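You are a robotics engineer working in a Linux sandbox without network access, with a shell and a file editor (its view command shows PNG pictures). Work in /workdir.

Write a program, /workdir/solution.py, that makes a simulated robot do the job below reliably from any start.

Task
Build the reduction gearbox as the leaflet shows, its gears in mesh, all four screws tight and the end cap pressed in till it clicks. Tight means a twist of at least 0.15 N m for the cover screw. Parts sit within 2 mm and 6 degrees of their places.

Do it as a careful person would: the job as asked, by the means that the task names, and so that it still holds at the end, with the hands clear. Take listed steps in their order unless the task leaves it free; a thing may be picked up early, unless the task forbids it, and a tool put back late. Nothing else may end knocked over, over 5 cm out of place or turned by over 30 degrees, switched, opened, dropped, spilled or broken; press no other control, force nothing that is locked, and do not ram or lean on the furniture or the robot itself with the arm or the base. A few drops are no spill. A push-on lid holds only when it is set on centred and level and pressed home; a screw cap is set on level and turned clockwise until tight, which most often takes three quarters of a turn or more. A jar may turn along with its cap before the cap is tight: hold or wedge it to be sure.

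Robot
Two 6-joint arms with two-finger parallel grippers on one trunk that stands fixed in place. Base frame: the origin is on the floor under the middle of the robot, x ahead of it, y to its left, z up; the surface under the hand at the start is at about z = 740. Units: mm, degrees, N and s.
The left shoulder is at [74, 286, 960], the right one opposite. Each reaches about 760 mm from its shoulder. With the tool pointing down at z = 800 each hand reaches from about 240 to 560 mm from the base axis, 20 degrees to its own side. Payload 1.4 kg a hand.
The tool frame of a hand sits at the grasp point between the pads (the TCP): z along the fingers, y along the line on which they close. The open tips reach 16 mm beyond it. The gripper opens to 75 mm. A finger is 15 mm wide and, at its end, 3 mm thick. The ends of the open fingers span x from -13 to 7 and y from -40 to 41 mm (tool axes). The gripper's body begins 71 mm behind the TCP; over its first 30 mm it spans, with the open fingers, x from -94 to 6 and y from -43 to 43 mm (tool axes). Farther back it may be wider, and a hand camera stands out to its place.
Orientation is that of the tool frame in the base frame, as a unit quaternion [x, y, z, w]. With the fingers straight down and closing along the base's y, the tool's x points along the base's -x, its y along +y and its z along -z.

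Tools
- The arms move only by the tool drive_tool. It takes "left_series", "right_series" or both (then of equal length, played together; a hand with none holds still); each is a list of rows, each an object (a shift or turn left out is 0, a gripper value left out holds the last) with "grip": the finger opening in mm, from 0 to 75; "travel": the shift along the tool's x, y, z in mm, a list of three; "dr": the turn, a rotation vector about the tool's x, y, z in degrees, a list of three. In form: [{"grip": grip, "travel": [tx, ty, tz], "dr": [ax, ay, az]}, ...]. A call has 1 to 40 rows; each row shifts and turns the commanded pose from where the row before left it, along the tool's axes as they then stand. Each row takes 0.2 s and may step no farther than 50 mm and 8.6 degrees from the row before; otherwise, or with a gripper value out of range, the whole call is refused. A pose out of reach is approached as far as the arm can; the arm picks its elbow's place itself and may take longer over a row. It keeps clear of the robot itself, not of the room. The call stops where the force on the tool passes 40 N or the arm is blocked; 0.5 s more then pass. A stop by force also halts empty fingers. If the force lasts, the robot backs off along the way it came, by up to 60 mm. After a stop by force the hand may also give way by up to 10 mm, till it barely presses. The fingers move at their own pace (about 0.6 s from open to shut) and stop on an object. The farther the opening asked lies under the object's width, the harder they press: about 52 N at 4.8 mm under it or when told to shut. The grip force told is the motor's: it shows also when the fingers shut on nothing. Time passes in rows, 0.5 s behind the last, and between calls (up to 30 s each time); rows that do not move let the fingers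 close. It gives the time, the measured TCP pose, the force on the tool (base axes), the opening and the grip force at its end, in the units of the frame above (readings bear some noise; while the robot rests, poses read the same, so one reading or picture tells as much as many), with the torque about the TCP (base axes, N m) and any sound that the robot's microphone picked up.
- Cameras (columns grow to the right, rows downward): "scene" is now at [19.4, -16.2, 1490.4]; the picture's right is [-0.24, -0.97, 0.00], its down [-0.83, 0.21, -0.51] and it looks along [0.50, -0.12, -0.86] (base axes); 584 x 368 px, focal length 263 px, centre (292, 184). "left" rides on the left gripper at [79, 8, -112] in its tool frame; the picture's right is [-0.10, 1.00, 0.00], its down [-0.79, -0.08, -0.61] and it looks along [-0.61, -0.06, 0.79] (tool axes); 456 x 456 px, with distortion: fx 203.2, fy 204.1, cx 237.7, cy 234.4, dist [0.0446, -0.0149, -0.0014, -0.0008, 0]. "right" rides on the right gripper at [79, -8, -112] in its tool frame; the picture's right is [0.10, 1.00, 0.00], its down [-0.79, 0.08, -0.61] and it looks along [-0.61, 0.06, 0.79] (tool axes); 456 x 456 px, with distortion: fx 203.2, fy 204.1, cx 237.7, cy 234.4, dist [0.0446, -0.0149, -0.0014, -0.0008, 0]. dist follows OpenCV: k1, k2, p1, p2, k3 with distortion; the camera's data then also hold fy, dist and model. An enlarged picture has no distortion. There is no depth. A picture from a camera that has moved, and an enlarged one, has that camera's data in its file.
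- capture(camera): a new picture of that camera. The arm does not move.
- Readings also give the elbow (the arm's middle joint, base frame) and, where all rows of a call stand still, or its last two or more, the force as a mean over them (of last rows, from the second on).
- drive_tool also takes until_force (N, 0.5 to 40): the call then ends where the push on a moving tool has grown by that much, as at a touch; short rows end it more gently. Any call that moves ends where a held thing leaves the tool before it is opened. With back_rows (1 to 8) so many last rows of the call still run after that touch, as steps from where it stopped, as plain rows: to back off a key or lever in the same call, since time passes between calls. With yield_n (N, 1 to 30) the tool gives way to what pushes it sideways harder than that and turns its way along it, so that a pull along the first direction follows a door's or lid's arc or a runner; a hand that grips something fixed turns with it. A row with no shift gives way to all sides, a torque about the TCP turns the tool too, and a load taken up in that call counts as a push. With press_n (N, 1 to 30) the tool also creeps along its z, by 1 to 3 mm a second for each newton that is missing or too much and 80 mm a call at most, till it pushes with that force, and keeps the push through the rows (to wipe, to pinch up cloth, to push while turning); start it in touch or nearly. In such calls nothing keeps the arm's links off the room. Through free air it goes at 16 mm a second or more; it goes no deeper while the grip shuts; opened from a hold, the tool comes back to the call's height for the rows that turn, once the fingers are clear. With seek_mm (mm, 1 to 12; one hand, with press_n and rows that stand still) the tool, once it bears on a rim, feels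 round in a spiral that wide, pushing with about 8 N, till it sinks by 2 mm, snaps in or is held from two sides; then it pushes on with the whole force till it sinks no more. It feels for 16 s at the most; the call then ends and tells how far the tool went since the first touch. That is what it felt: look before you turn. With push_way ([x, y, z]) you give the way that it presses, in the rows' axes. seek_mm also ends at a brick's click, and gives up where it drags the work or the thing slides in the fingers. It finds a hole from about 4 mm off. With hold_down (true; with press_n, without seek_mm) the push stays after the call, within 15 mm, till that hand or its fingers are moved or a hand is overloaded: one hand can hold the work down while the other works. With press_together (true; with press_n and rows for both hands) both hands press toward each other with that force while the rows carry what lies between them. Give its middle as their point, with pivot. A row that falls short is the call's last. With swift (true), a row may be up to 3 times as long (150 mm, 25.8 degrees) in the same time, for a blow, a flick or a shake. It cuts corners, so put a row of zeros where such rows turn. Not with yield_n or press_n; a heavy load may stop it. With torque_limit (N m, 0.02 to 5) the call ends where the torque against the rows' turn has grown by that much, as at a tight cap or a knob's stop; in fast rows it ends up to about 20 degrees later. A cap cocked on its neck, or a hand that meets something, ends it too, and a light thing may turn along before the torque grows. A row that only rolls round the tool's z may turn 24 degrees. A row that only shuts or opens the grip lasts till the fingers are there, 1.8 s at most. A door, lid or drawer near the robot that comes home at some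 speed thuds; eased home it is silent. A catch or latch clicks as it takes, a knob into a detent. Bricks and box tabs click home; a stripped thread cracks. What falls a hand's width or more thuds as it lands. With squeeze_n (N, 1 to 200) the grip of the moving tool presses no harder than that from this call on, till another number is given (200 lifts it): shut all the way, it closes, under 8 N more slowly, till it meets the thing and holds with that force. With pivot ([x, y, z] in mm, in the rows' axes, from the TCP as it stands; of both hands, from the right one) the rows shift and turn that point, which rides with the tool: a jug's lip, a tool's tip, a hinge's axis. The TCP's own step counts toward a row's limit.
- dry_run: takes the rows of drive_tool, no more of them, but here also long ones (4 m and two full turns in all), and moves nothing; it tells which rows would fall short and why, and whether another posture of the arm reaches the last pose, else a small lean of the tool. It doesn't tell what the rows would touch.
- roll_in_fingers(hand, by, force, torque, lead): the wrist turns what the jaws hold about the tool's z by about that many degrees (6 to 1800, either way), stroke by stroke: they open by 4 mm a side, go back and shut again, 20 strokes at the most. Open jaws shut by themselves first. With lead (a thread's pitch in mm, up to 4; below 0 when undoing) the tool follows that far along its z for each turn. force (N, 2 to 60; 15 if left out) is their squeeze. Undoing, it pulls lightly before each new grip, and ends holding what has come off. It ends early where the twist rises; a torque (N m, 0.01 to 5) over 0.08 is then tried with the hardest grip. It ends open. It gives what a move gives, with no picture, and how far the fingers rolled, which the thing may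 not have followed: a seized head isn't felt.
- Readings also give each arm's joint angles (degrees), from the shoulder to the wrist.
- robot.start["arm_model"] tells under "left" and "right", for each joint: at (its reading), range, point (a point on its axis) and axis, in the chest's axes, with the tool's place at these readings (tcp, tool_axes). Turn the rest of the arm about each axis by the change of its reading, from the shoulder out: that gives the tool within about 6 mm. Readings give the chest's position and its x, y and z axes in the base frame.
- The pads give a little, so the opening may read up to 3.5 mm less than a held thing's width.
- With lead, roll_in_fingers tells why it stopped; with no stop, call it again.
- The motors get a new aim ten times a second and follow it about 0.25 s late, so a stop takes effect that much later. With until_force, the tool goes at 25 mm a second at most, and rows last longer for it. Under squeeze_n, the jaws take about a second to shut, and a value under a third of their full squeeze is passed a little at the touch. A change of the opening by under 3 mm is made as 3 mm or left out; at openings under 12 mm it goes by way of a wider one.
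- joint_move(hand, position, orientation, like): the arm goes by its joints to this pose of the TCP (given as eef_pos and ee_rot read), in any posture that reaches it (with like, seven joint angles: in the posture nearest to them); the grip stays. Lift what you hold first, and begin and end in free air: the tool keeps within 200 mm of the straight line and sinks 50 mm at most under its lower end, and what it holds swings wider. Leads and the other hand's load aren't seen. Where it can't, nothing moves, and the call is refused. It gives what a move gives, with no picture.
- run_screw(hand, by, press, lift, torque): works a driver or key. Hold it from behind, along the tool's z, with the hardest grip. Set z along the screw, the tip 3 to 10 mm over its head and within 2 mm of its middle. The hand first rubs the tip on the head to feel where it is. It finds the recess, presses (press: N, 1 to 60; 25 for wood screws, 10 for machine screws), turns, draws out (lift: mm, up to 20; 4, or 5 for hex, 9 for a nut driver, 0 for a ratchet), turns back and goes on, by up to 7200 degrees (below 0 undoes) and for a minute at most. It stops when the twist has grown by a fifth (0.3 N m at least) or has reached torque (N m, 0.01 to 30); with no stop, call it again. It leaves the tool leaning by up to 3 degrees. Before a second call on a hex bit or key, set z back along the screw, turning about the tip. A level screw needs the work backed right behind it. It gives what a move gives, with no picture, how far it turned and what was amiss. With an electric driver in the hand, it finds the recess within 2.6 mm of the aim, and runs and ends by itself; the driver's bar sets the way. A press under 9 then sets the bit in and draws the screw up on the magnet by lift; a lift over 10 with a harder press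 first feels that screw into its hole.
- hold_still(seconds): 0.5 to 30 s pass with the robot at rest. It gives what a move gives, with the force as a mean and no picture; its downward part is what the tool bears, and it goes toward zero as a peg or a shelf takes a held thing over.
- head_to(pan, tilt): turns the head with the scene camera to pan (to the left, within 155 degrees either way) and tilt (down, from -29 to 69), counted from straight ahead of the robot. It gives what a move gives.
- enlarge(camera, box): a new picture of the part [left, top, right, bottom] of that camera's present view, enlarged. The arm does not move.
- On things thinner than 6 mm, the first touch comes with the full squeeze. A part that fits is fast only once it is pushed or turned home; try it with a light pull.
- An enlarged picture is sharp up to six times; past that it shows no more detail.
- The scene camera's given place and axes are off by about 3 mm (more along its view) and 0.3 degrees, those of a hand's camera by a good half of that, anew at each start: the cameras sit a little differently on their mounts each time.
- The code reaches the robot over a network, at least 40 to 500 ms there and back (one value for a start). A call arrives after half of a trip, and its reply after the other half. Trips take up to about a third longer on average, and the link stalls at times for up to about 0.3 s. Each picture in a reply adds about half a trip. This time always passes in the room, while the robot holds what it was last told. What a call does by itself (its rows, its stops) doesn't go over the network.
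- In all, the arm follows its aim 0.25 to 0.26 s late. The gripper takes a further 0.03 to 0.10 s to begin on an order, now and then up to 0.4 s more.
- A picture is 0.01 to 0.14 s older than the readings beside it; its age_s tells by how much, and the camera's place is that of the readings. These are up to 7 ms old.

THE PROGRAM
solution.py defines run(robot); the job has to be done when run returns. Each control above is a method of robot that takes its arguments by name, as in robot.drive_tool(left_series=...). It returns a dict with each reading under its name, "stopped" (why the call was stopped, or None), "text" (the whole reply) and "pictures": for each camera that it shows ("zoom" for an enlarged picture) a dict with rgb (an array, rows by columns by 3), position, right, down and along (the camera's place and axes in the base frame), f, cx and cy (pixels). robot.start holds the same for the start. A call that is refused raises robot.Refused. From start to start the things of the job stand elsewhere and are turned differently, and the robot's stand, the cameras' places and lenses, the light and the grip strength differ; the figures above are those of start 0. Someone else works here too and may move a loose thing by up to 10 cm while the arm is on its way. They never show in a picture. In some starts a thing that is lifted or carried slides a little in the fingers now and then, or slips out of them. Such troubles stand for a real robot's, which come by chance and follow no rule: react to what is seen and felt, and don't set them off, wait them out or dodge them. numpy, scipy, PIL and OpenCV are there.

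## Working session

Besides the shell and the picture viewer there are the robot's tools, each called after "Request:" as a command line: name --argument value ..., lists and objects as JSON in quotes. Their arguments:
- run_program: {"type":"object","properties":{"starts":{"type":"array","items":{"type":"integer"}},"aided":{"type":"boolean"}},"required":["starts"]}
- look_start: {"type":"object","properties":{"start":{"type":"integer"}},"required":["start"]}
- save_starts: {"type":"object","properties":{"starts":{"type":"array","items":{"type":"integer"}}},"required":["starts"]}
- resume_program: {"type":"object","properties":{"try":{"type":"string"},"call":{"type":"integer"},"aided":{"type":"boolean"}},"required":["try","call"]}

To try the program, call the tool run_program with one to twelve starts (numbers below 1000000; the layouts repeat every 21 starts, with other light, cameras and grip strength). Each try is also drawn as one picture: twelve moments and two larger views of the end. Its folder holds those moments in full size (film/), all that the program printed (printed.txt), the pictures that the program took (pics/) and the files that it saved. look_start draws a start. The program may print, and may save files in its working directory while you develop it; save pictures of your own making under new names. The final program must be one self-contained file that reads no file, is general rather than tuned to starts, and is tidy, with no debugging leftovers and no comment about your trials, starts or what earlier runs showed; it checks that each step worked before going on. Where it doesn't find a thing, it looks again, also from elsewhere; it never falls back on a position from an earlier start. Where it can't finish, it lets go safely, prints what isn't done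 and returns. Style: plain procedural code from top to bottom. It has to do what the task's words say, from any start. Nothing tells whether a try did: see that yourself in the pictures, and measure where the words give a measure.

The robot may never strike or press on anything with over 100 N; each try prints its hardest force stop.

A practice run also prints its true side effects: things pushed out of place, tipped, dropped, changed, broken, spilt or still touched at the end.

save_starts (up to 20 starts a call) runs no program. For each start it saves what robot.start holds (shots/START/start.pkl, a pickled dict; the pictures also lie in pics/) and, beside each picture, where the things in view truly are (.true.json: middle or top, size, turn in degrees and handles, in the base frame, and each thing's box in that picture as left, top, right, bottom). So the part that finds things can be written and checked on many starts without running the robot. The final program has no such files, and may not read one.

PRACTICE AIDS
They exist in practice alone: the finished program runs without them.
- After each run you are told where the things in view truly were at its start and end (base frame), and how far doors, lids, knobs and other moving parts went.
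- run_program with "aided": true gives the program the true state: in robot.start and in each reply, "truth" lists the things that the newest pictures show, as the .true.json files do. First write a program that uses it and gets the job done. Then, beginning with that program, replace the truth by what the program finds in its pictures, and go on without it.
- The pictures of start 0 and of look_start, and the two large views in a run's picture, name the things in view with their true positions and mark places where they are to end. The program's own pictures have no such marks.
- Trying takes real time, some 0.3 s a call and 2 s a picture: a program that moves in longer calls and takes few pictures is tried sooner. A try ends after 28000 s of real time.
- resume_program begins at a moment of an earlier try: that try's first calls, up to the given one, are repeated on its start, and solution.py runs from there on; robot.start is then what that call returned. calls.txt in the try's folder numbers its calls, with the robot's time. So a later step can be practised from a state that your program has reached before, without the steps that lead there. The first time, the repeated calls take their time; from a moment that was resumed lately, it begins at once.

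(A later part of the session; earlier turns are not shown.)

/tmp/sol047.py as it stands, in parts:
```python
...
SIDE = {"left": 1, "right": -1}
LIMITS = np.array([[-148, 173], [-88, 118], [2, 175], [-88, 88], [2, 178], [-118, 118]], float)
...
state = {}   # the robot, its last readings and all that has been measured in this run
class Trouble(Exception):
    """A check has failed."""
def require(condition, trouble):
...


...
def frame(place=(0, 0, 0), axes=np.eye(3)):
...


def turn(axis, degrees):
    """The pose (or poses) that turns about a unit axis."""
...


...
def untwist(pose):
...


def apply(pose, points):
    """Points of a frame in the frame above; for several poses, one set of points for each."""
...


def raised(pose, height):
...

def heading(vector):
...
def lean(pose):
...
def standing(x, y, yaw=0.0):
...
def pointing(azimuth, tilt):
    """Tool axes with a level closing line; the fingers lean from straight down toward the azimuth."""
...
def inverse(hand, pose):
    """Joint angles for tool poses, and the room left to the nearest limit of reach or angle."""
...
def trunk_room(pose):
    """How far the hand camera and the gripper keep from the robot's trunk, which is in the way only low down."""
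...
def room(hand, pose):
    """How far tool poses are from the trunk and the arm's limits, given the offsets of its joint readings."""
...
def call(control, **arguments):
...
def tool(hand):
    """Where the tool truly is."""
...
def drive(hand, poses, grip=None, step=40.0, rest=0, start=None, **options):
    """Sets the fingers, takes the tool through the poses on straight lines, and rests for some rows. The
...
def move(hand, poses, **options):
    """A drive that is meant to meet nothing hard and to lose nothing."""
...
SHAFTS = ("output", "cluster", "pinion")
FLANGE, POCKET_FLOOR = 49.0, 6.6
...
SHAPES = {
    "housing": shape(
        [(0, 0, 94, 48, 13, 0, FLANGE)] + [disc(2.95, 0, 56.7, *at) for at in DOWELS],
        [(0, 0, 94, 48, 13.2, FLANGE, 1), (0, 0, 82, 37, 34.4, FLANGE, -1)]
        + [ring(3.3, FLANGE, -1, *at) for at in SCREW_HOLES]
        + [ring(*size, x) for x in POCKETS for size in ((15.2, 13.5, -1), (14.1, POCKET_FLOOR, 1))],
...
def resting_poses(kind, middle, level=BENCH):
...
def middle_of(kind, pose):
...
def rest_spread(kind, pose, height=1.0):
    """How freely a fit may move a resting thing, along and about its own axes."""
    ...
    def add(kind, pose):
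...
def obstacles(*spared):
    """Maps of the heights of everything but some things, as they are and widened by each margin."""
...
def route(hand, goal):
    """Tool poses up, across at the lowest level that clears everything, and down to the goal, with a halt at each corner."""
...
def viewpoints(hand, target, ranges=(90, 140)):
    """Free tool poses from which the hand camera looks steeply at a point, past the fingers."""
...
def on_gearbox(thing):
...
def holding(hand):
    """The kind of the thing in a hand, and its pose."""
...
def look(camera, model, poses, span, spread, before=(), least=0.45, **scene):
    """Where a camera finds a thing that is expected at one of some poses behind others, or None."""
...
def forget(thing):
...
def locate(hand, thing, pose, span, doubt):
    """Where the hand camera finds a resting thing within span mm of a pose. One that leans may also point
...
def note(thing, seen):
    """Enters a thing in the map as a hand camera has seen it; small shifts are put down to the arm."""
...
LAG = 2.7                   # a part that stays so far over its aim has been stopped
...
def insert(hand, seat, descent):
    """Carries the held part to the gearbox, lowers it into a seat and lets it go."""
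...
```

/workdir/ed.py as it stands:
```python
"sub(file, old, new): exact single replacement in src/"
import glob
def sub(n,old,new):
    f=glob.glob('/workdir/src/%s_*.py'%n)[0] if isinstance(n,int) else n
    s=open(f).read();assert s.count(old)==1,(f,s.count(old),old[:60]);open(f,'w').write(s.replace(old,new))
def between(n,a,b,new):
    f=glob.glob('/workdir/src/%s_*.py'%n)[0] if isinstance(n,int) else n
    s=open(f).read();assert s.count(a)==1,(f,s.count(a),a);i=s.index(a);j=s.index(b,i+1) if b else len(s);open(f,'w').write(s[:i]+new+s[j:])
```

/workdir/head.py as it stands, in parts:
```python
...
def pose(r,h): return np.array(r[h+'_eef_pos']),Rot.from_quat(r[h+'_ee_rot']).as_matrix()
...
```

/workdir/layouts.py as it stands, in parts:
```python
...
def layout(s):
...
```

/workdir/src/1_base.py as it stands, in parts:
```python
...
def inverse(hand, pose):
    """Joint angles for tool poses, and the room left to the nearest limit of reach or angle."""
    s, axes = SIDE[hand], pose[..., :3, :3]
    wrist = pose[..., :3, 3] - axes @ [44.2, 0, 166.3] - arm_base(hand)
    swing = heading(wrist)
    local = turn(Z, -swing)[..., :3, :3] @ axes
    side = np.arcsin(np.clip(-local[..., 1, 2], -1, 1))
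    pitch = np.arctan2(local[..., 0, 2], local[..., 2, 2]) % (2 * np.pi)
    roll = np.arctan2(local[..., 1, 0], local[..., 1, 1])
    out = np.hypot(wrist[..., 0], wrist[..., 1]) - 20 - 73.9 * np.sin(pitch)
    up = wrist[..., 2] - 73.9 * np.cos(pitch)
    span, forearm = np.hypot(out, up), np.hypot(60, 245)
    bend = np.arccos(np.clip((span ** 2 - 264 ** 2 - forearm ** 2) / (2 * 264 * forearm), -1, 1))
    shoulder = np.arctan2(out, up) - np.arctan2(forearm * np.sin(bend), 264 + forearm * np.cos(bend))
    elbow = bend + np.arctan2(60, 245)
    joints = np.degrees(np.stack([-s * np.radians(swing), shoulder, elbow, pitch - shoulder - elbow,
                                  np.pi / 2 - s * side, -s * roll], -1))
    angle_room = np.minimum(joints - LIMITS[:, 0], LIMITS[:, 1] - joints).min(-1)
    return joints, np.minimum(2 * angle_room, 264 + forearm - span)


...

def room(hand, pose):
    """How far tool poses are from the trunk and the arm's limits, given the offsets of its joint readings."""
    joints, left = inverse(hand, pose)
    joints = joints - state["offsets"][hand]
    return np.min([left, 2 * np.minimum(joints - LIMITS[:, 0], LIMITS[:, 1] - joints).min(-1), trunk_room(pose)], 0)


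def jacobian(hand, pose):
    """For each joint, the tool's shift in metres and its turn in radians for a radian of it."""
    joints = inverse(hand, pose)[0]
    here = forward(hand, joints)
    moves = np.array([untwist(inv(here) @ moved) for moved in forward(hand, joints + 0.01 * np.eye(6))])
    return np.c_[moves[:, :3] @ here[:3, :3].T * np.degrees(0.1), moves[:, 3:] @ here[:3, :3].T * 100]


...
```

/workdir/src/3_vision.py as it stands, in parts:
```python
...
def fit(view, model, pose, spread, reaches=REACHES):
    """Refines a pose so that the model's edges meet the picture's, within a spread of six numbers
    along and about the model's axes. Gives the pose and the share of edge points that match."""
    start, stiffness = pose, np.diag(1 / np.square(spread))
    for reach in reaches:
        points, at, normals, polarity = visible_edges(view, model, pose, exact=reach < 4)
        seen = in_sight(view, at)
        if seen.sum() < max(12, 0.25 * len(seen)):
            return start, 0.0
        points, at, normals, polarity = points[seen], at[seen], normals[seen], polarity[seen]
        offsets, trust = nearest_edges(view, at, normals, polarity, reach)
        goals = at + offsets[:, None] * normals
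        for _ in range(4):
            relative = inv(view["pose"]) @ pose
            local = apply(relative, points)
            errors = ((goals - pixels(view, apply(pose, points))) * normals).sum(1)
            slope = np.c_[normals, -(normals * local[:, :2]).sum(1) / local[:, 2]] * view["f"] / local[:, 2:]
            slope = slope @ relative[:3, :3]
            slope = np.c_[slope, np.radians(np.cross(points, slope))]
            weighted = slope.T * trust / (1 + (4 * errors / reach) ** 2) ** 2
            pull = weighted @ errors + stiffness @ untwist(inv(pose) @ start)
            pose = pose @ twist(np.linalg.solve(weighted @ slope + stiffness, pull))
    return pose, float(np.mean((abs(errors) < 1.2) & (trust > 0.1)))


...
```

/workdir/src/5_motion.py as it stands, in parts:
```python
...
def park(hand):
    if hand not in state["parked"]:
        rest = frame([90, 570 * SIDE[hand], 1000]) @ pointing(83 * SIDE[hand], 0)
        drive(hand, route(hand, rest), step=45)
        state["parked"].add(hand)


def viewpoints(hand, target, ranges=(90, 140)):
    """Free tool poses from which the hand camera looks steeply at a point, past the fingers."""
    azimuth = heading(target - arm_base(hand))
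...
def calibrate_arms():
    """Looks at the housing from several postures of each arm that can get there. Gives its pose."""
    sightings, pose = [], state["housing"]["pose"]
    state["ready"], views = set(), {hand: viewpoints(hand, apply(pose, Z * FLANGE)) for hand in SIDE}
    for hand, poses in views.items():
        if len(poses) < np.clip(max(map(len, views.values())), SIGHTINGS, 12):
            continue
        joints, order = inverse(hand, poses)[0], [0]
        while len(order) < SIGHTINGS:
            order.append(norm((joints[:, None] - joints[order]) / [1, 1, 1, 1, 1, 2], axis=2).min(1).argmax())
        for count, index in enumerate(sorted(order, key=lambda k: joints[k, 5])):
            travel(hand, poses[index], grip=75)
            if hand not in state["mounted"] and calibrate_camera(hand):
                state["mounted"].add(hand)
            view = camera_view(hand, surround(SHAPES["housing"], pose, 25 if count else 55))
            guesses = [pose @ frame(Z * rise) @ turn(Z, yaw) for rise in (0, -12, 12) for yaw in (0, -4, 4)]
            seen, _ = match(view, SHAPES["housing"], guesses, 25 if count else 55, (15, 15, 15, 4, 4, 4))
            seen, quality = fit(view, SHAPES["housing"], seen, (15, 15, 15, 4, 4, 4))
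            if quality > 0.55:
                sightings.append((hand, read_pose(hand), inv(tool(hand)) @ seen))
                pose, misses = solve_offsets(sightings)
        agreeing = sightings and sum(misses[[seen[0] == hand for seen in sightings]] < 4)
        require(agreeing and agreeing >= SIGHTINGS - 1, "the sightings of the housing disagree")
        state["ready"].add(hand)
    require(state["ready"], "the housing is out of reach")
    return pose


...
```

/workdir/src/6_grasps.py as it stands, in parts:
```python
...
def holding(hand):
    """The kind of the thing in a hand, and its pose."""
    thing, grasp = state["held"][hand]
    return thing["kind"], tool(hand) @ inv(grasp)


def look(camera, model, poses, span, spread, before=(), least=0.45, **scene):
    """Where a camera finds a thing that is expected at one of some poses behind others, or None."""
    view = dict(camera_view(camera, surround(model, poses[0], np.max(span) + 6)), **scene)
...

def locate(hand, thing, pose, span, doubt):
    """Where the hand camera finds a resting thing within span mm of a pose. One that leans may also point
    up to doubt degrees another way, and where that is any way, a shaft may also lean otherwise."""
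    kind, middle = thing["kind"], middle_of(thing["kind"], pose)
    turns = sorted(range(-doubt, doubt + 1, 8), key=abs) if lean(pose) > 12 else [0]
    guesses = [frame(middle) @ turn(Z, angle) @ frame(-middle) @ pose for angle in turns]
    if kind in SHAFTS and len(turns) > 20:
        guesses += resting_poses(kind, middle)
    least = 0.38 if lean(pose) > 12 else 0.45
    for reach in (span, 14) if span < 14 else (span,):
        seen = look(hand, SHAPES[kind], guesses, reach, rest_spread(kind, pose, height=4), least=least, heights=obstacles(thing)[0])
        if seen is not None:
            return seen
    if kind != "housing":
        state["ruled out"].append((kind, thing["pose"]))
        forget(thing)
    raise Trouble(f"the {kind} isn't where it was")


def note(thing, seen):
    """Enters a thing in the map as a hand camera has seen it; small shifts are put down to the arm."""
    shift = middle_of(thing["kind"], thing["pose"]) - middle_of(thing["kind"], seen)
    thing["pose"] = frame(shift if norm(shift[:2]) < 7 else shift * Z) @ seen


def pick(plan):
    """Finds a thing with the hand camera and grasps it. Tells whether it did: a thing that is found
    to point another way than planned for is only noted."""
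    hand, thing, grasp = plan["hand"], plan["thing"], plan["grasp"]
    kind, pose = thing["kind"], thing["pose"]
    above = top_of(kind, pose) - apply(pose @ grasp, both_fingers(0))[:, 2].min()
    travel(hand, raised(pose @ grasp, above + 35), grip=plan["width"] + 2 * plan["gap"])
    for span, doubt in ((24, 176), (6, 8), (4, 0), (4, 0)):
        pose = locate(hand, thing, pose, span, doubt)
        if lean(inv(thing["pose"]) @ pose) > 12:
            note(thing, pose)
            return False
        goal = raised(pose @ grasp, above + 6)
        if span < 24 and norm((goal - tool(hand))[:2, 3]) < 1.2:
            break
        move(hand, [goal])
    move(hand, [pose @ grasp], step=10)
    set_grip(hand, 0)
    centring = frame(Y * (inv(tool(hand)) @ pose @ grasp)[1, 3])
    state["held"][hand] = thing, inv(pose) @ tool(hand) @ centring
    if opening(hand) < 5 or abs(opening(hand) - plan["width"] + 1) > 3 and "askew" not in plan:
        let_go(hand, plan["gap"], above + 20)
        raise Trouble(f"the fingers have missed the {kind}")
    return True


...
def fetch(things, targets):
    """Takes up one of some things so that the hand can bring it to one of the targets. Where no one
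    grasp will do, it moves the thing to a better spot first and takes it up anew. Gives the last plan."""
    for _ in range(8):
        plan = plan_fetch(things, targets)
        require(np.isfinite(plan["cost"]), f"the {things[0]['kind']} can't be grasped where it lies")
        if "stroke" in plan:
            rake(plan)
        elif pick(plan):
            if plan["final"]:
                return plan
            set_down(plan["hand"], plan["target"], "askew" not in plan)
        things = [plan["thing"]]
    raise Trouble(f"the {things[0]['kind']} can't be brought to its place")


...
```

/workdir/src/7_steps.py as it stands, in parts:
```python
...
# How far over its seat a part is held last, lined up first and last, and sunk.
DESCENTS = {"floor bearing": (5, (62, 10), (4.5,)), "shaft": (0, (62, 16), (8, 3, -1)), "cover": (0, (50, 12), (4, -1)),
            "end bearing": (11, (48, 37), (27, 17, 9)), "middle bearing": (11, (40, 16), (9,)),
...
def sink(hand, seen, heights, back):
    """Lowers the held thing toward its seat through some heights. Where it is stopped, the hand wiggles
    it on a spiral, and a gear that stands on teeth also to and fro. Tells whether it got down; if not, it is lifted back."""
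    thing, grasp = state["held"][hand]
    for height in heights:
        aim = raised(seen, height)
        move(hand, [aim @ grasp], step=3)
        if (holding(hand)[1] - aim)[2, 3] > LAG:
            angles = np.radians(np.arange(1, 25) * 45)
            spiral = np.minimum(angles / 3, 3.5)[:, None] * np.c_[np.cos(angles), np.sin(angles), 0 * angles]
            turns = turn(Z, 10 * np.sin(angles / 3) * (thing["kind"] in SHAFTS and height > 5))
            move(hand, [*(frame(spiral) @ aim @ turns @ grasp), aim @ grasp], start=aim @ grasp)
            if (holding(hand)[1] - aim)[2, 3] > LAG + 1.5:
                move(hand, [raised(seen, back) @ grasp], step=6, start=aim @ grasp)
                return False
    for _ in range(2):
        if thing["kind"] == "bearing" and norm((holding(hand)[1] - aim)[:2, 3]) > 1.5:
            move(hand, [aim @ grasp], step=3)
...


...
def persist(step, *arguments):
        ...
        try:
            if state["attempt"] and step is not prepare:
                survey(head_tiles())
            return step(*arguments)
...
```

```bash
cd /workdir && grep -B1 -A12 -m1 "SURVEY" runs/047_start166/log.txt | cut -c1-200; cat > t72.py <<'E'
from layouts import *
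for s in range(20):
    layout(s);c=apply(state['housing']['pose'],Z*FLANGE);state['read']={h+'_opening':75 for h in SIDE}
    o=[]
    for h in SIDE:
        p=viewpoints(h,c);r=room(h,p) if len(p) else np.zeros(0)
        o.append((len(p),int((r>25).sum())))
    print(s,c[:2].round(),o)
E
python t72.py; cat t42.py
```

```text
[2 1s] ==== STEP 0
[10 10s]  SURVEY 12s yaw 94.1 hou[ 535 -139] cov[ 628 -363] bea[525 198] bea[470 314] bea[603  17] bea[671 371] bea[362 164] bea[385 -22] clu[422  86] out[733 235] cap[ 359 -129] pin[407 298] scr[ 457
[12 30s]    SHORT [-31.  -0.  -4.] at [ 572. -178.  881.] 29
[12 30s] TROUBLE the arm doesn't get where it should < ['require', 'move', 'travel', 'calibrate_arms', 'calibrate', 'prepare']
[13 33s]    SHORT [-395. -124.   65.] at [ 485. -446.  935.] 29
[19 33s]  SURVEY 17s yaw 94.1 hou[ 535 -139] cov[ 628 -363] bea[525 198] bea[470 314] bea[603  17] bea[672 371] bea[362 164] bea[385 -22] clu[422  86] out[733 235] cap[ 359 -129] pin[407 298] scr[ 360
[23 56s]    offsets right [0.5 0.5 0.3 2.7 1.6 1.9] misses [0.6]
[25 61s]    offsets right [0.1 0.4 0.8 3.9 1.4 0.1] misses [1.2 0.9]
[27 65s]    offsets right [0.  0.4 0.6 4.1 1.4 0.1] misses [1.4 0.5 0.6]
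[29 70s]    offsets right [0.  0.5 0.7 4.  1.4 0.2] misses [1.3 0.6 0.7 2.3]
[29 70s]  SURVEY 14s yaw 94.2 hou[ 520 -142] cov[ 618 -368] bea[592  15] bea[456 313] bea[512 197] bea[659 371] bea[348 162] bea[372 -24] clu[408  84] out[721 235] cap[ 346 -133] pin[392 297] scr[ 348
[29 70s]  SLIDE plan housing right 5.9 [ 520. -142.] -> [460. -42.] yaw 94 -> 94 w 11 at [-0. 42.] tilt 0 ['cluster'] 4.5s
[29 70s]  plan cluster [408.  84. 740.] lean 1 right cost 0.39 final w 17.1 gap 6 tilts 20 20 0.4s
[29 70s]  plan cluster [408.  84. 740.] lean 1 right cost 0.39 final w 17.1 gap 6 tilts 20 20 0.4s
0 [468. -63.] [(24, 20), (47, 38)]
1 [507.  82.] [(36, 30), (16, 16)]
2 [499.   4.] [(28, 24), (26, 21)]
3 [464. -74.] [(21, 20), (47, 40)]
4 [ 503. -191.] [(6, 4), (49, 43)]
5 [682. -65.] [(0, 0), (6, 4)]
6 [ 528. -198.] [(4, 1), (39, 33)]
7 [ 486. -152.] [(8, 6), (51, 43)]
8 [442.  28.] [(47, 38), (34, 30)]
9 [545. -88.] [(8, 6), (28, 24)]
10 [492. -13.] [(26, 21), (30, 26)]
11 [ 475. -192.] [(6, 6), (58, 47)]
12 [ 431. -288.] [(1, 1), (59, 55)]
13 [578. -44.] [(8, 6), (16, 16)]
14 [379.  93.] [(58, 50), (32, 24)]
15 [ 491. -133.] [(16, 7), (47, 40)]
16 [592.  43.] [(16, 16), (7, 6)]
17 [ 524. -184.] [(6, 4), (42, 34)]
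18 [359. -50.] [(42, 32), (54, 47)]
19 [ 537. -139.] [(6, 6), (34, 30)]
"feasibility of every part in the layouts"
from layouts import *
for s in map(int,sys.argv[1:]):
    layout(s);H=state['housing'];o='%d'%s
    for _ in range(2):
        present=awkwardness(H['pose'][None],None)[0];plan=plan_slide(H,awkwardness,[t for t in state['things'] if not SHAPES[t['kind']]['hollows']]) if present>4 else {'cost':np.inf}
        if plan['cost']+1>=present: break
        H['pose']=plan['path'][-1];o+=' slide->%s %s'%(H['pose'][:2,3].round(),[t['kind'] for t in plan['in way']])
        for t in plan['in way']: 
            m=obstacles(t);H0=H['pose'];H['pose']=plan['path'][0];c=plan_carry(t,stage_poses(t,obstacles(t))[:6],obstacles(t))['cost'];H['pose']=H0;o+='(%.1f)'%c;forget(t)
    o+=' awk %.1f |'%awkwardness(H['pose'][None],None)[0]
    seat={'bearing':(0,0,11),'output':(45,0,7),'cluster':(0,0,7),'pinion':(-45,0,7),'cover':(0,0,49),'screw':(80,35,49),'cap':(0,0,66)}
    for kind in ('bearing','output','cluster','pinion','cover','screw','cap'):
        left=loose(kind)
        while left:
            P=[plan_carry(t,[H['pose']@frame(seat[kind])],obstacles(t)) for t in left];k=int(np.argmin([p['cost'] for p in P]));c=P[k]['cost']
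            if np.isinf(c):
                for t in left:
                    o+=' INF %s%s'%(kind,middle_of(kind,t['pose'])[:2].round())
                    if kind=='screw': o+='snatch %.1f'%plan_snatch(t,obstacles(t))['cost']
                    if kind in('screw','bearing','cap'):
                        r=plan_rake(t,obstacles(t));o+=' rake %.1f %s'%(r['cost'],(r['stroke'][:2].round(),round(180-lean(r['touch']))) if 'stroke' in r else '')
                    if kind=='cover': o+='slide %.1f'%plan_slide(t,lifting_cost,[])['cost']
                for t in left: forget(t)
                break
            for p in P:
                if np.isfinite(p['cost']):
                    if p['cost']>5.5: o+=' %s%s %.1f'%(kind,middle_of(kind,p['thing']['pose'])[:2].round(),p['cost'])
                    if kind!='bearing' or len(loose(kind))>3 or 1: forget(p['thing'])
            left=loose(kind)
    print(o,flush=True)
```

```bash
cd /workdir && cat > /tmp/e1.py <<'E'
import sys;sys.path.insert(0,'/workdir')
from ed import *
# reach in the head camera's frame
sub(1,'''    """Joint angles for tool poses, and the room left to the nearest limit of reach or angle."""''','''    """Joint angles for tool poses, and how much farther the arm could stretch."""''')
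sub(1,'''    angle_room = np.minimum(joints - LIMITS[:, 0], LIMITS[:, 1] - joints).min(-1)
    return joints, np.minimum(2 * angle_room, 264 + forearm - span)
''','''    return joints, 264 + forearm - span
''')
between(1,'def room(hand, pose):','def jacobian','''def room(hand, pose):
    """How far tool poses are from the trunk and the arm's limits. The joint readings are off, and so the
    reach is also judged by where the head camera puts the poses: a hand that is overstretched droops."""
    joints, reach = inverse(hand, pose)
    angles = np.array([joints, joints - state["offsets"][hand]])
    angle_room = np.minimum(angles - LIMITS[:, 0], LIMITS[:, 1] - angles).min((0, -1))
    return np.min([reach, inverse(hand, inv(state["head error"]) @ pose)[1], 2 * angle_room, trunk_room(pose)], 0)


''')
sub(3,"if seen.sum() < max(12, 0.25 * len(seen)):","if seen.sum() < np.clip(0.25 * len(seen), 12, 80):")
sub(5,'''    if hand not in state["parked"]:
        rest = frame([90, 570 * SIDE[hand], 1000]) @ pointing(83 * SIDE[hand], 0)
        drive(hand, route(hand, rest), step=45)
        state["parked"].add(hand)
''','''    rest = frame([90, 570 * SIDE[hand], 1000]) @ pointing(83 * SIDE[hand], 0)
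    for _ in range(3):
        if hand not in state["parked"]:
            drive(hand, route(hand, rest), step=45)
        if norm((rest - tool(hand))[:3, 3]) < 80:
            state["parked"].add(hand)
''')
sub(5,'''        joints, order = inverse(hand, poses)[0], [0]
''','''        poses = poses[room(hand, poses) >= min(25, np.sort(room(hand, poses))[-min(len(poses), 8)])]
        joints, order = inverse(hand, poses)[0], [0]
''')
between(6,'def locate(','def note(','''def locate(hand, thing, pose, span, doubt):
    """Where the hand camera finds a resting thing within span mm of a pose. One that leans may also point
    up to doubt degrees another way, and where that is any way, a shaft may also lean otherwise or stand."""
    kind, middle = thing["kind"], middle_of(thing["kind"], pose)
    doubt = min(doubt, 8) if on_gearbox(thing) else doubt
    turns = sorted(range(-doubt, doubt + 1, 8), key=abs) if lean(pose) > 12 else [0]
    guesses = [frame(middle) @ turn(Z, angle) @ frame(-middle) @ pose for angle in turns]
    if kind in SHAFTS and doubt > 90:
        guesses += [standing(*middle[:2], heading(pose[:3, 1]) - 90)] + resting_poses(kind, middle) * (len(turns) > 1)
    least, spread = 0.38 if lean(pose) > 12 else 0.45, rest_spread(kind, pose, height=4)
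    for reach in (span, span + 12):
        seen = look(hand, SHAPES[kind], guesses, reach, spread, least=least, heights=obstacles(thing)[0])
        if seen is not None:
            return seen
        call("hold_still", seconds=1)
    if kind != "housing":
        state["ruled out"].append((kind, thing["pose"]))
        forget(thing)
    raise Trouble(f"the {kind} isn't where it was")


''')
sub(6,'''    to point another way than planned for is only noted."""''','''    to lie otherwise than planned for is only noted."""''')
sub(6,'''        if lean(inv(thing["pose"]) @ pose) > 12:
''','''        change = untwist(inv(thing["pose"]) @ pose)
        if norm(change[:3]) > 22 or norm(change[3:]) > 12:
''')
sub(6,'''        require(np.isfinite(plan["cost"]), f"the {things[0]['kind']} can't be grasped where it lies")
''','''        if np.isinf(plan["cost"]):
            forget(things[0])
            raise Trouble(f"the {things[0]['kind']} can't be grasped where it lies")
''')
sub(7,'''    thing, grasp = state["held"][hand]
    for height in heights:
        aim = raised(seen, height)
        move(hand, [aim @ grasp], step=3)
        if (holding(hand)[1] - aim)[2, 3] > LAG:
''','''    def stopped(lag):
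        miss = (holding(hand)[1] - aim)[:3, 3]
        return miss[2] > lag or norm(miss[:2]) > 4.5

    thing, grasp = state["held"][hand]
    for height in heights:
        aim = raised(seen, height)
        move(hand, [aim @ grasp], step=3)
        if stopped(LAG):
''')
sub(7,'''            if (holding(hand)[1] - aim)[2, 3] > LAG + 1.5:
''','''            if stopped(LAG + (0.3 if thing["kind"] in SHAFTS else 1.5)):
''')
sub(7,'"shaft": (0, (62, 16), (8, 3, -1))','"shaft": (0, (62, 16), (7, 3, -1))')
sub(7,'''        try:
            if state["attempt"] and step is not prepare:''','''        try:
            state["ruled out"] *= state["attempt"] % 4 < 3
            if state["attempt"] and step is not prepare:''')
E
python /tmp/e1.py; python lg.py 047_163 11 | cut -c1-220 | head -60; grep -n -B14 -A3 "screw isn't home" runs/047_start163/log.txt | cut -c1-200
```

```text
##### 047_163
[498 890s] STEP 11 screw
  [498 890s] plan screw [ 589. -122. 744.] lean 79 right cost 6.72 stage [375. 158. 744.] lean 79 w 13 gap 6 tilts 42 42 2.5s
  [498 890s] plan screw [ 460. -204. 744.] lean 78 right cost 4.23 stage [ 399. -473. 743.] lean 78 w 13 gap 6 tilts -0 -0 2.8s
  [498 890s] plan screw [ 585. -183. 744.] lean 78 left cost inf final w 13 gap 6 tilts -77 0 0.6s
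  [498 890s] plan screw [ 404. -389. 744.] lean 78 right cost 4.69 stage [375. 158. 743.] lean 78 w 13 gap 6 tilts 28 28 2.4s
  [504 910s] SET DOWN [ 399. -473. 743.] lean 78 |12:T |1:T
[595 1073s] STEP 12 screw
  [595 1073s] plan screw [ 589. -122. 744.] lean 79 right cost 6.72 stage [375. 158. 744.] lean 79 w 13 gap 6 tilts 42 42 3.5s
  [595 1073s] plan screw [ 585. -183. 744.] lean 78 left cost inf final w 13 gap 6 tilts -77 0 0.8s
  [595 1073s] plan screw [ 404. -389. 744.] lean 78 right cost 4.69 stage [375. 158. 743.] lean 78 w 13 gap 6 tilts 28 28 3.1s
  [601 1094s] SET DOWN [375. 158. 743.] lean 78 |11:T |1:T
  [677 1264s] TROUBLE the screw isn't home <f |1:T |1:T
[700 1311s] STEP 13 screw
  [700 1311s] plan screw [ 589. -122. 744.] lean 79 right cost 6.71 stage [376. 158. 744.] lean 79 w 13 gap 6 tilts 42 42 2.1s
  [700 1311s] plan screw [ 585. -183. 744.] lean 78 left cost inf final w 13 gap 6 tilts -77 0 0.4s
  [704 1324s] look r screw q 0.07 None
  [707 1325s] look r screw q 0.00 None
  [708 1325s] look r screw q 0.03 None
  [708 1325s] TROUBLE the screw isn't where it was <locate,pick,fetch,f
  [715 1332s] SCAN gearbox screw
  [718 1353s] look l screw q 0.19 None
  [719 1353s] look l screw q 0.19 None
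  [719 1353s] TROUBLE the screw isn't seen in its seat <inspect,search_gearbox,f
  [721 1353s] look l screw q 0.45 None
  [721 1353s] scanned []
  [721 1353s] plan screw [ 585. -183. 744.] lean 78 left cost inf final w 13 gap 6 tilts -77 0 0.6s
  [721 1353s] SNATCH [ 585. -183. 743.] cost 5.58 right 15 [ 21. -0. 16. -174. 28. 23.] [ 422. -448.]
  [721 1353s] RAKE plan [ 585. -183. 743.] cost inf
  [733 1387s] SET DOWN [ 422. -448. 743.] lean 78
  [738 1396s] plan screw [ 422. -448. 743.] lean 78 right cost 3.96 stage [370. 87. 743.] lean 78 w 13 gap 6 tilts 15 15 3.2s
  [744 1406s] SET DOWN [370. 87. 743.] lean 78 |12:T |1:T
[826 1577s] STEP 14 screw
  [826 1577s] SCAN screw
  [852 1645s] scanned []
  [852 1645s] TROUBLE no screw is found <f
  [859 1649s] plan screw [ 591. -129. 743.] lean 79 right cost 6.13 stage [ 396. -506. 744.] lean 79 w 13 gap 6 tilts -26 -26 3.0s
  [865 1682s] SET DOWN [ 396. -506. 744.] lean 79 |11:T |1:T
[943 1856s] STEP 15 cap
  [979 1955s] HEARD snap
  [984 1969s] END built 15 troubles 5
481-[661 1236s]    stroke [-0.1  0.  -0.6] z 817.9 11.8 0.04
482-[663 1240s]    look r screw q 0.73 [-0.5  0.4 -0.1  0.  -0.   0. ]
483-[664 1243s]    stroke [ 0.4 -0.2  0. ] z 817.2 11.8 0.03
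484-[666 1246s]    look r screw q 0.80 [ 0.5 -0.9  0.   0.   0.   0. ]
485-[667 1249s]    stroke [-1.  -0.2 -0.1] z 816.5 11.2 0.06
486-[669 1252s]    look r screw q 0.76 [0.1 0.6 0.  0.  0.  0. ]
487-[670 1256s] STOP stopped in row 11 (right hand): the torque grew by the amount asked; the commanded pose is
488-[670 1256s]    stroke [-0.3  0.8  0.8] z 816.0 10.5 -0.22
489-[672 1259s]    look r screw q 0.82 [-0.1 -0.4  0.   0.   0.  -0. ]
490-[673 1261s] STOP stopped in row 4 (right hand): the torque grew by the amount asked; the commanded pose is 
491-[673 1261s]    stroke [-6.5 -0.8  2.3] z 816.0 10.5 -0.11
492-[676 1264s]    look r gearbox q 0.85 [ 1.8  1.2  0.5 -0.2 -0.2  0.4]
493-[677 1264s]    look r screw q 0.93 [-0.2  3.3 -3.9  1.2  1.1  0. ]
494-[677 1264s]   INSPECT screw [-77.53  32.85  36.95] lean 1.6
495:[677 1264s] TROUBLE the screw isn't home < ['require', 'install', 'f', 'persist', 'run', 'run']
496-[684 1274s]  SURVEY 13s yaw 85.7 scr[436 -52] hou[476  23] cap[ 515 -110] scr[ 587 -110]L79 scr[ 576 -191]L78
497-[684 1274s]   strokes right tilt 15 range 200
498-[686 1294s]    look r gearbox q 0.86 [-1.9 -0.3  0.8 -0.2 -0.3 -0.2]
```

```bash
cd /workdir && wc -l src/*.py && cat src/1_base.py
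```

```text
   206 src/1_base.py
   150 src/2_shapes.py
   243 src/3_vision.py
   230 src/4_survey.py
   271 src/5_motion.py
   480 src/6_grasps.py
   325 src/7_steps.py
    28 src/9_run.py
  1933 total
"""Builds the reduction gearbox of the leaflet.

The head camera maps the bench. The hand cameras fit outline models of the parts, first to
calibrate the arms and then to guide every grasp and every insertion. Lengths are in mm, angles
in degrees, and a pose is a 4 x 4 matrix in the base frame.
"""
from contextlib import suppress

import cv2
import numpy as np
from numpy.linalg import inv, norm
from scipy.optimize import least_squares
from scipy.spatial.transform import Rotation

X, Y, Z = np.eye(3)
BENCH = 740.0
SIDE = {"left": 1, "right": -1}
LIMITS = np.array([[-148, 173], [-88, 118], [2, 175], [-88, 88], [2, 178], [-118, 118]], float)
STIFFNESS = np.radians([250, 250, 250, 11, 11, 9.5])   # of the joints, in N m a degree

cv2.setNumThreads(1)
state = {}   # the robot, its last readings and all that has been measured in this run


class Trouble(Exception):
    """A check has failed."""


def require(condition, trouble):
    if not condition:
        raise Trouble(trouble)


# ---------------------------------------------------------------- poses

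def frame(place=(0, 0, 0), axes=np.eye(3)):
    place, axes = np.asarray(place, float), np.asarray(axes, float)
    pose = np.zeros(np.broadcast_shapes(place.shape[:-1], axes.shape[:-2]) + (4, 4))
    pose[..., :3, :3], pose[..., :3, 3], pose[..., 3, 3] = axes, place, 1
    return pose


def turn(axis, degrees):
    """The pose (or poses) that turns about a unit axis."""
    vectors = np.radians(degrees)[..., None] * axis
    axes = Rotation.from_rotvec(vectors.reshape(-1, 3)).as_matrix()
    return frame(axes=axes.reshape(vectors.shape[:-1] + (3, 3)))


def twist(six):
    return frame(six[:3], Rotation.from_rotvec(six[3:], degrees=True).as_matrix())


def untwist(pose):
    return np.r_[pose[:3, 3], Rotation.from_matrix(pose[:3, :3]).as_rotvec(degrees=True)]


def apply(pose, points):
    """Points of a frame in the frame above; for several poses, one set of points for each."""
    shift = pose[..., None, :3, 3] if pose.ndim > 2 else pose[:3, 3]
    return np.asarray(points, float) @ np.swapaxes(pose[..., :3, :3], -1, -2) + shift


def raised(pose, height):
    return frame(np.asarray(height, float)[..., None] * Z) @ pose


def heading(vector):
    return np.degrees(np.arctan2(vector[..., 1], vector[..., 0]))


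def lean(pose):
    return np.degrees(np.arccos(np.clip(pose[..., 2, 2], -1, 1)))


def standing(x, y, yaw=0.0):
    return frame([x, y, BENCH]) @ turn(Z, yaw)


def pointing(azimuth, tilt):
    """Tool axes with a level closing line; the fingers lean from straight down toward the azimuth."""
    return turn(Z, azimuth) @ turn(Y, 180 - np.asarray(tilt, float))


# ---------------------------------------------------------------- kinematics

def arm_base(hand):
    return np.array([60, 300 * SIDE[hand], 960.0])


def forward(hand, joints):
    s, q = SIDE[hand], np.moveaxis(np.asarray(joints, float), -1, 0)
    return (frame(arm_base(hand)) @ turn(Z, -s * q[0]) @ frame([20, 0, 0]) @ turn(Y, q[1])
            @ frame([0, 0, 264]) @ turn(Y, q[2]) @ frame([-60, 0, 245]) @ turn(Y, q[3])
            @ frame([0, 0, 73.9]) @ turn(X, s * (90 - q[4])) @ turn(Z, -s * q[5]) @ frame([44.2, 0, 166.3]))


def inverse(hand, pose):
    """Joint angles for tool poses, and how much farther the arm could stretch."""
    s, axes = SIDE[hand], pose[..., :3, :3]
    wrist = pose[..., :3, 3] - axes @ [44.2, 0, 166.3] - arm_base(hand)
    swing = heading(wrist)
    local = turn(Z, -swing)[..., :3, :3] @ axes
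    side = np.arcsin(np.clip(-local[..., 1, 2], -1, 1))
    pitch = np.arctan2(local[..., 0, 2], local[..., 2, 2]) % (2 * np.pi)
    roll = np.arctan2(local[..., 1, 0], local[..., 1, 1])
    out = np.hypot(wrist[..., 0], wrist[..., 1]) - 20 - 73.9 * np.sin(pitch)
    up = wrist[..., 2] - 73.9 * np.cos(pitch)
    span, forearm = np.hypot(out, up), np.hypot(60, 245)
    bend = np.arccos(np.clip((span ** 2 - 264 ** 2 - forearm ** 2) / (2 * 264 * forearm), -1, 1))
    shoulder = np.arctan2(out, up) - np.arctan2(forearm * np.sin(bend), 264 + forearm * np.cos(bend))
    elbow = bend + np.arctan2(60, 245)
    joints = np.degrees(np.stack([-s * np.radians(swing), shoulder, elbow, pitch - shoulder - elbow,
                                  np.pi / 2 - s * side, -s * roll], -1))
    return joints, 264 + forearm - span


def trunk_room(pose):
    """How far the hand camera and the gripper keep from the robot's trunk, which is in the way only low down."""
    ahead = apply(pose, [(85, 0, -117), (-44, 0, -80)])[..., 0] - [176, 234]
    return ahead.min(-1) + 3 * np.maximum(pose[..., 2, 3] - 930, 0)


def room(hand, pose):
    """How far tool poses are from the trunk and the arm's limits. The joint readings are off, and so the
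    reach is also judged by where the head camera puts the poses: a hand that is overstretched droops."""
    joints, reach = inverse(hand, pose)
    angles = np.array([joints, joints - state["offsets"][hand]])
    angle_room = np.minimum(angles - LIMITS[:, 0], LIMITS[:, 1] - angles).min((0, -1))
    return np.min([reach, inverse(hand, inv(state["head error"]) @ pose)[1], 2 * angle_room, trunk_room(pose)], 0)


def jacobian(hand, pose):
    """For each joint, the tool's shift in metres and its turn in radians for a radian of it."""
    joints = inverse(hand, pose)[0]
    here = forward(hand, joints)
    moves = np.array([untwist(inv(here) @ moved) for moved in forward(hand, joints + 0.01 * np.eye(6))])
    return np.c_[moves[:, :3] @ here[:3, :3].T * np.degrees(0.1), moves[:, 3:] @ here[:3, :3].T * 100]


def straining(hand, pose, load):
    """What to command so that the soft arm stands at a pose and exerts a force and a torque there."""
    return shifted_joints(hand, pose, jacobian(hand, pose) @ load / STIFFNESS)


# ---------------------------------------------------------------- readings and plain moves

def call(control, **arguments):
    try:
        reply = getattr(state["robot"], control)(**arguments)
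    except state["robot"].Refused as refusal:
        raise Trouble(f"the robot has refused a call ({refusal})")
    state["read"].update(reply)
    state["heard"] += str(reply.get("heard", ""))
    return reply


def read_pose(hand):
    read = state["read"]
    return frame(read[hand + "_eef_pos"], Rotation.from_quat(read[hand + "_ee_rot"]).as_matrix())


def opening(hand):
    return state["read"][hand + "_opening"]


def shifted_joints(hand, pose, offsets):
    joints = inverse(hand, pose)[0]
    return forward(hand, joints + offsets) @ inv(forward(hand, joints)) @ pose


def tool(hand):
    """Where the tool truly is."""
    return shifted_joints(hand, read_pose(hand), state["offsets"][hand])


def drive(hand, poses, grip=None, step=40.0, rest=0, start=None, **options):
    """Sets the fingers, takes the tool through the poses on straight lines, and rests for some rows. The
    rows count from where the tool is, which makes up for its lag, or else from a commanded start."""
    rows = [] if grip is None else [{"grip": float(np.clip(grip, 0, 75))}]
    here = read_pose(hand) if start is None else shifted_joints(hand, start, -state["offsets"][hand])
    for pose in poses:
        goal = shifted_joints(hand, pose, -state["offsets"][hand])
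        shift, spin = goal[:3, 3] - here[:3, 3], untwist(inv(here) @ goal)[3:]
        count = int(max(norm(shift) / step, norm(spin) / (25 if options.get("swift") else 8))) + 1
        for _ in range(count):
            row = np.r_[shift @ here[:3, :3], spin] / count
            rows.append({"travel": row[:3].tolist(), "dr": row[3:].tolist()})
            here = here @ twist(row)
    rows += [{} for _ in range(rest)]
    for first in range(0, len(rows), 40):
        reply = call("drive_tool", **{hand + "_series": rows[first:first + 40]}, **options)
        if reply["stopped"]:
            break
    return reply


def move(hand, poses, **options):
    """A drive that is meant to meet nothing hard and to lose nothing."""
    stopped = drive(hand, poses, rest=1, **options)["stopped"]
    require(not stopped, stopped)
    require(norm((poses[-1] - tool(hand))[:3, 3]) < 30, "the arm doesn't get where it should")


def set_grip(hand, width, **options):
    return drive(hand, [], grip=width, **options)
```

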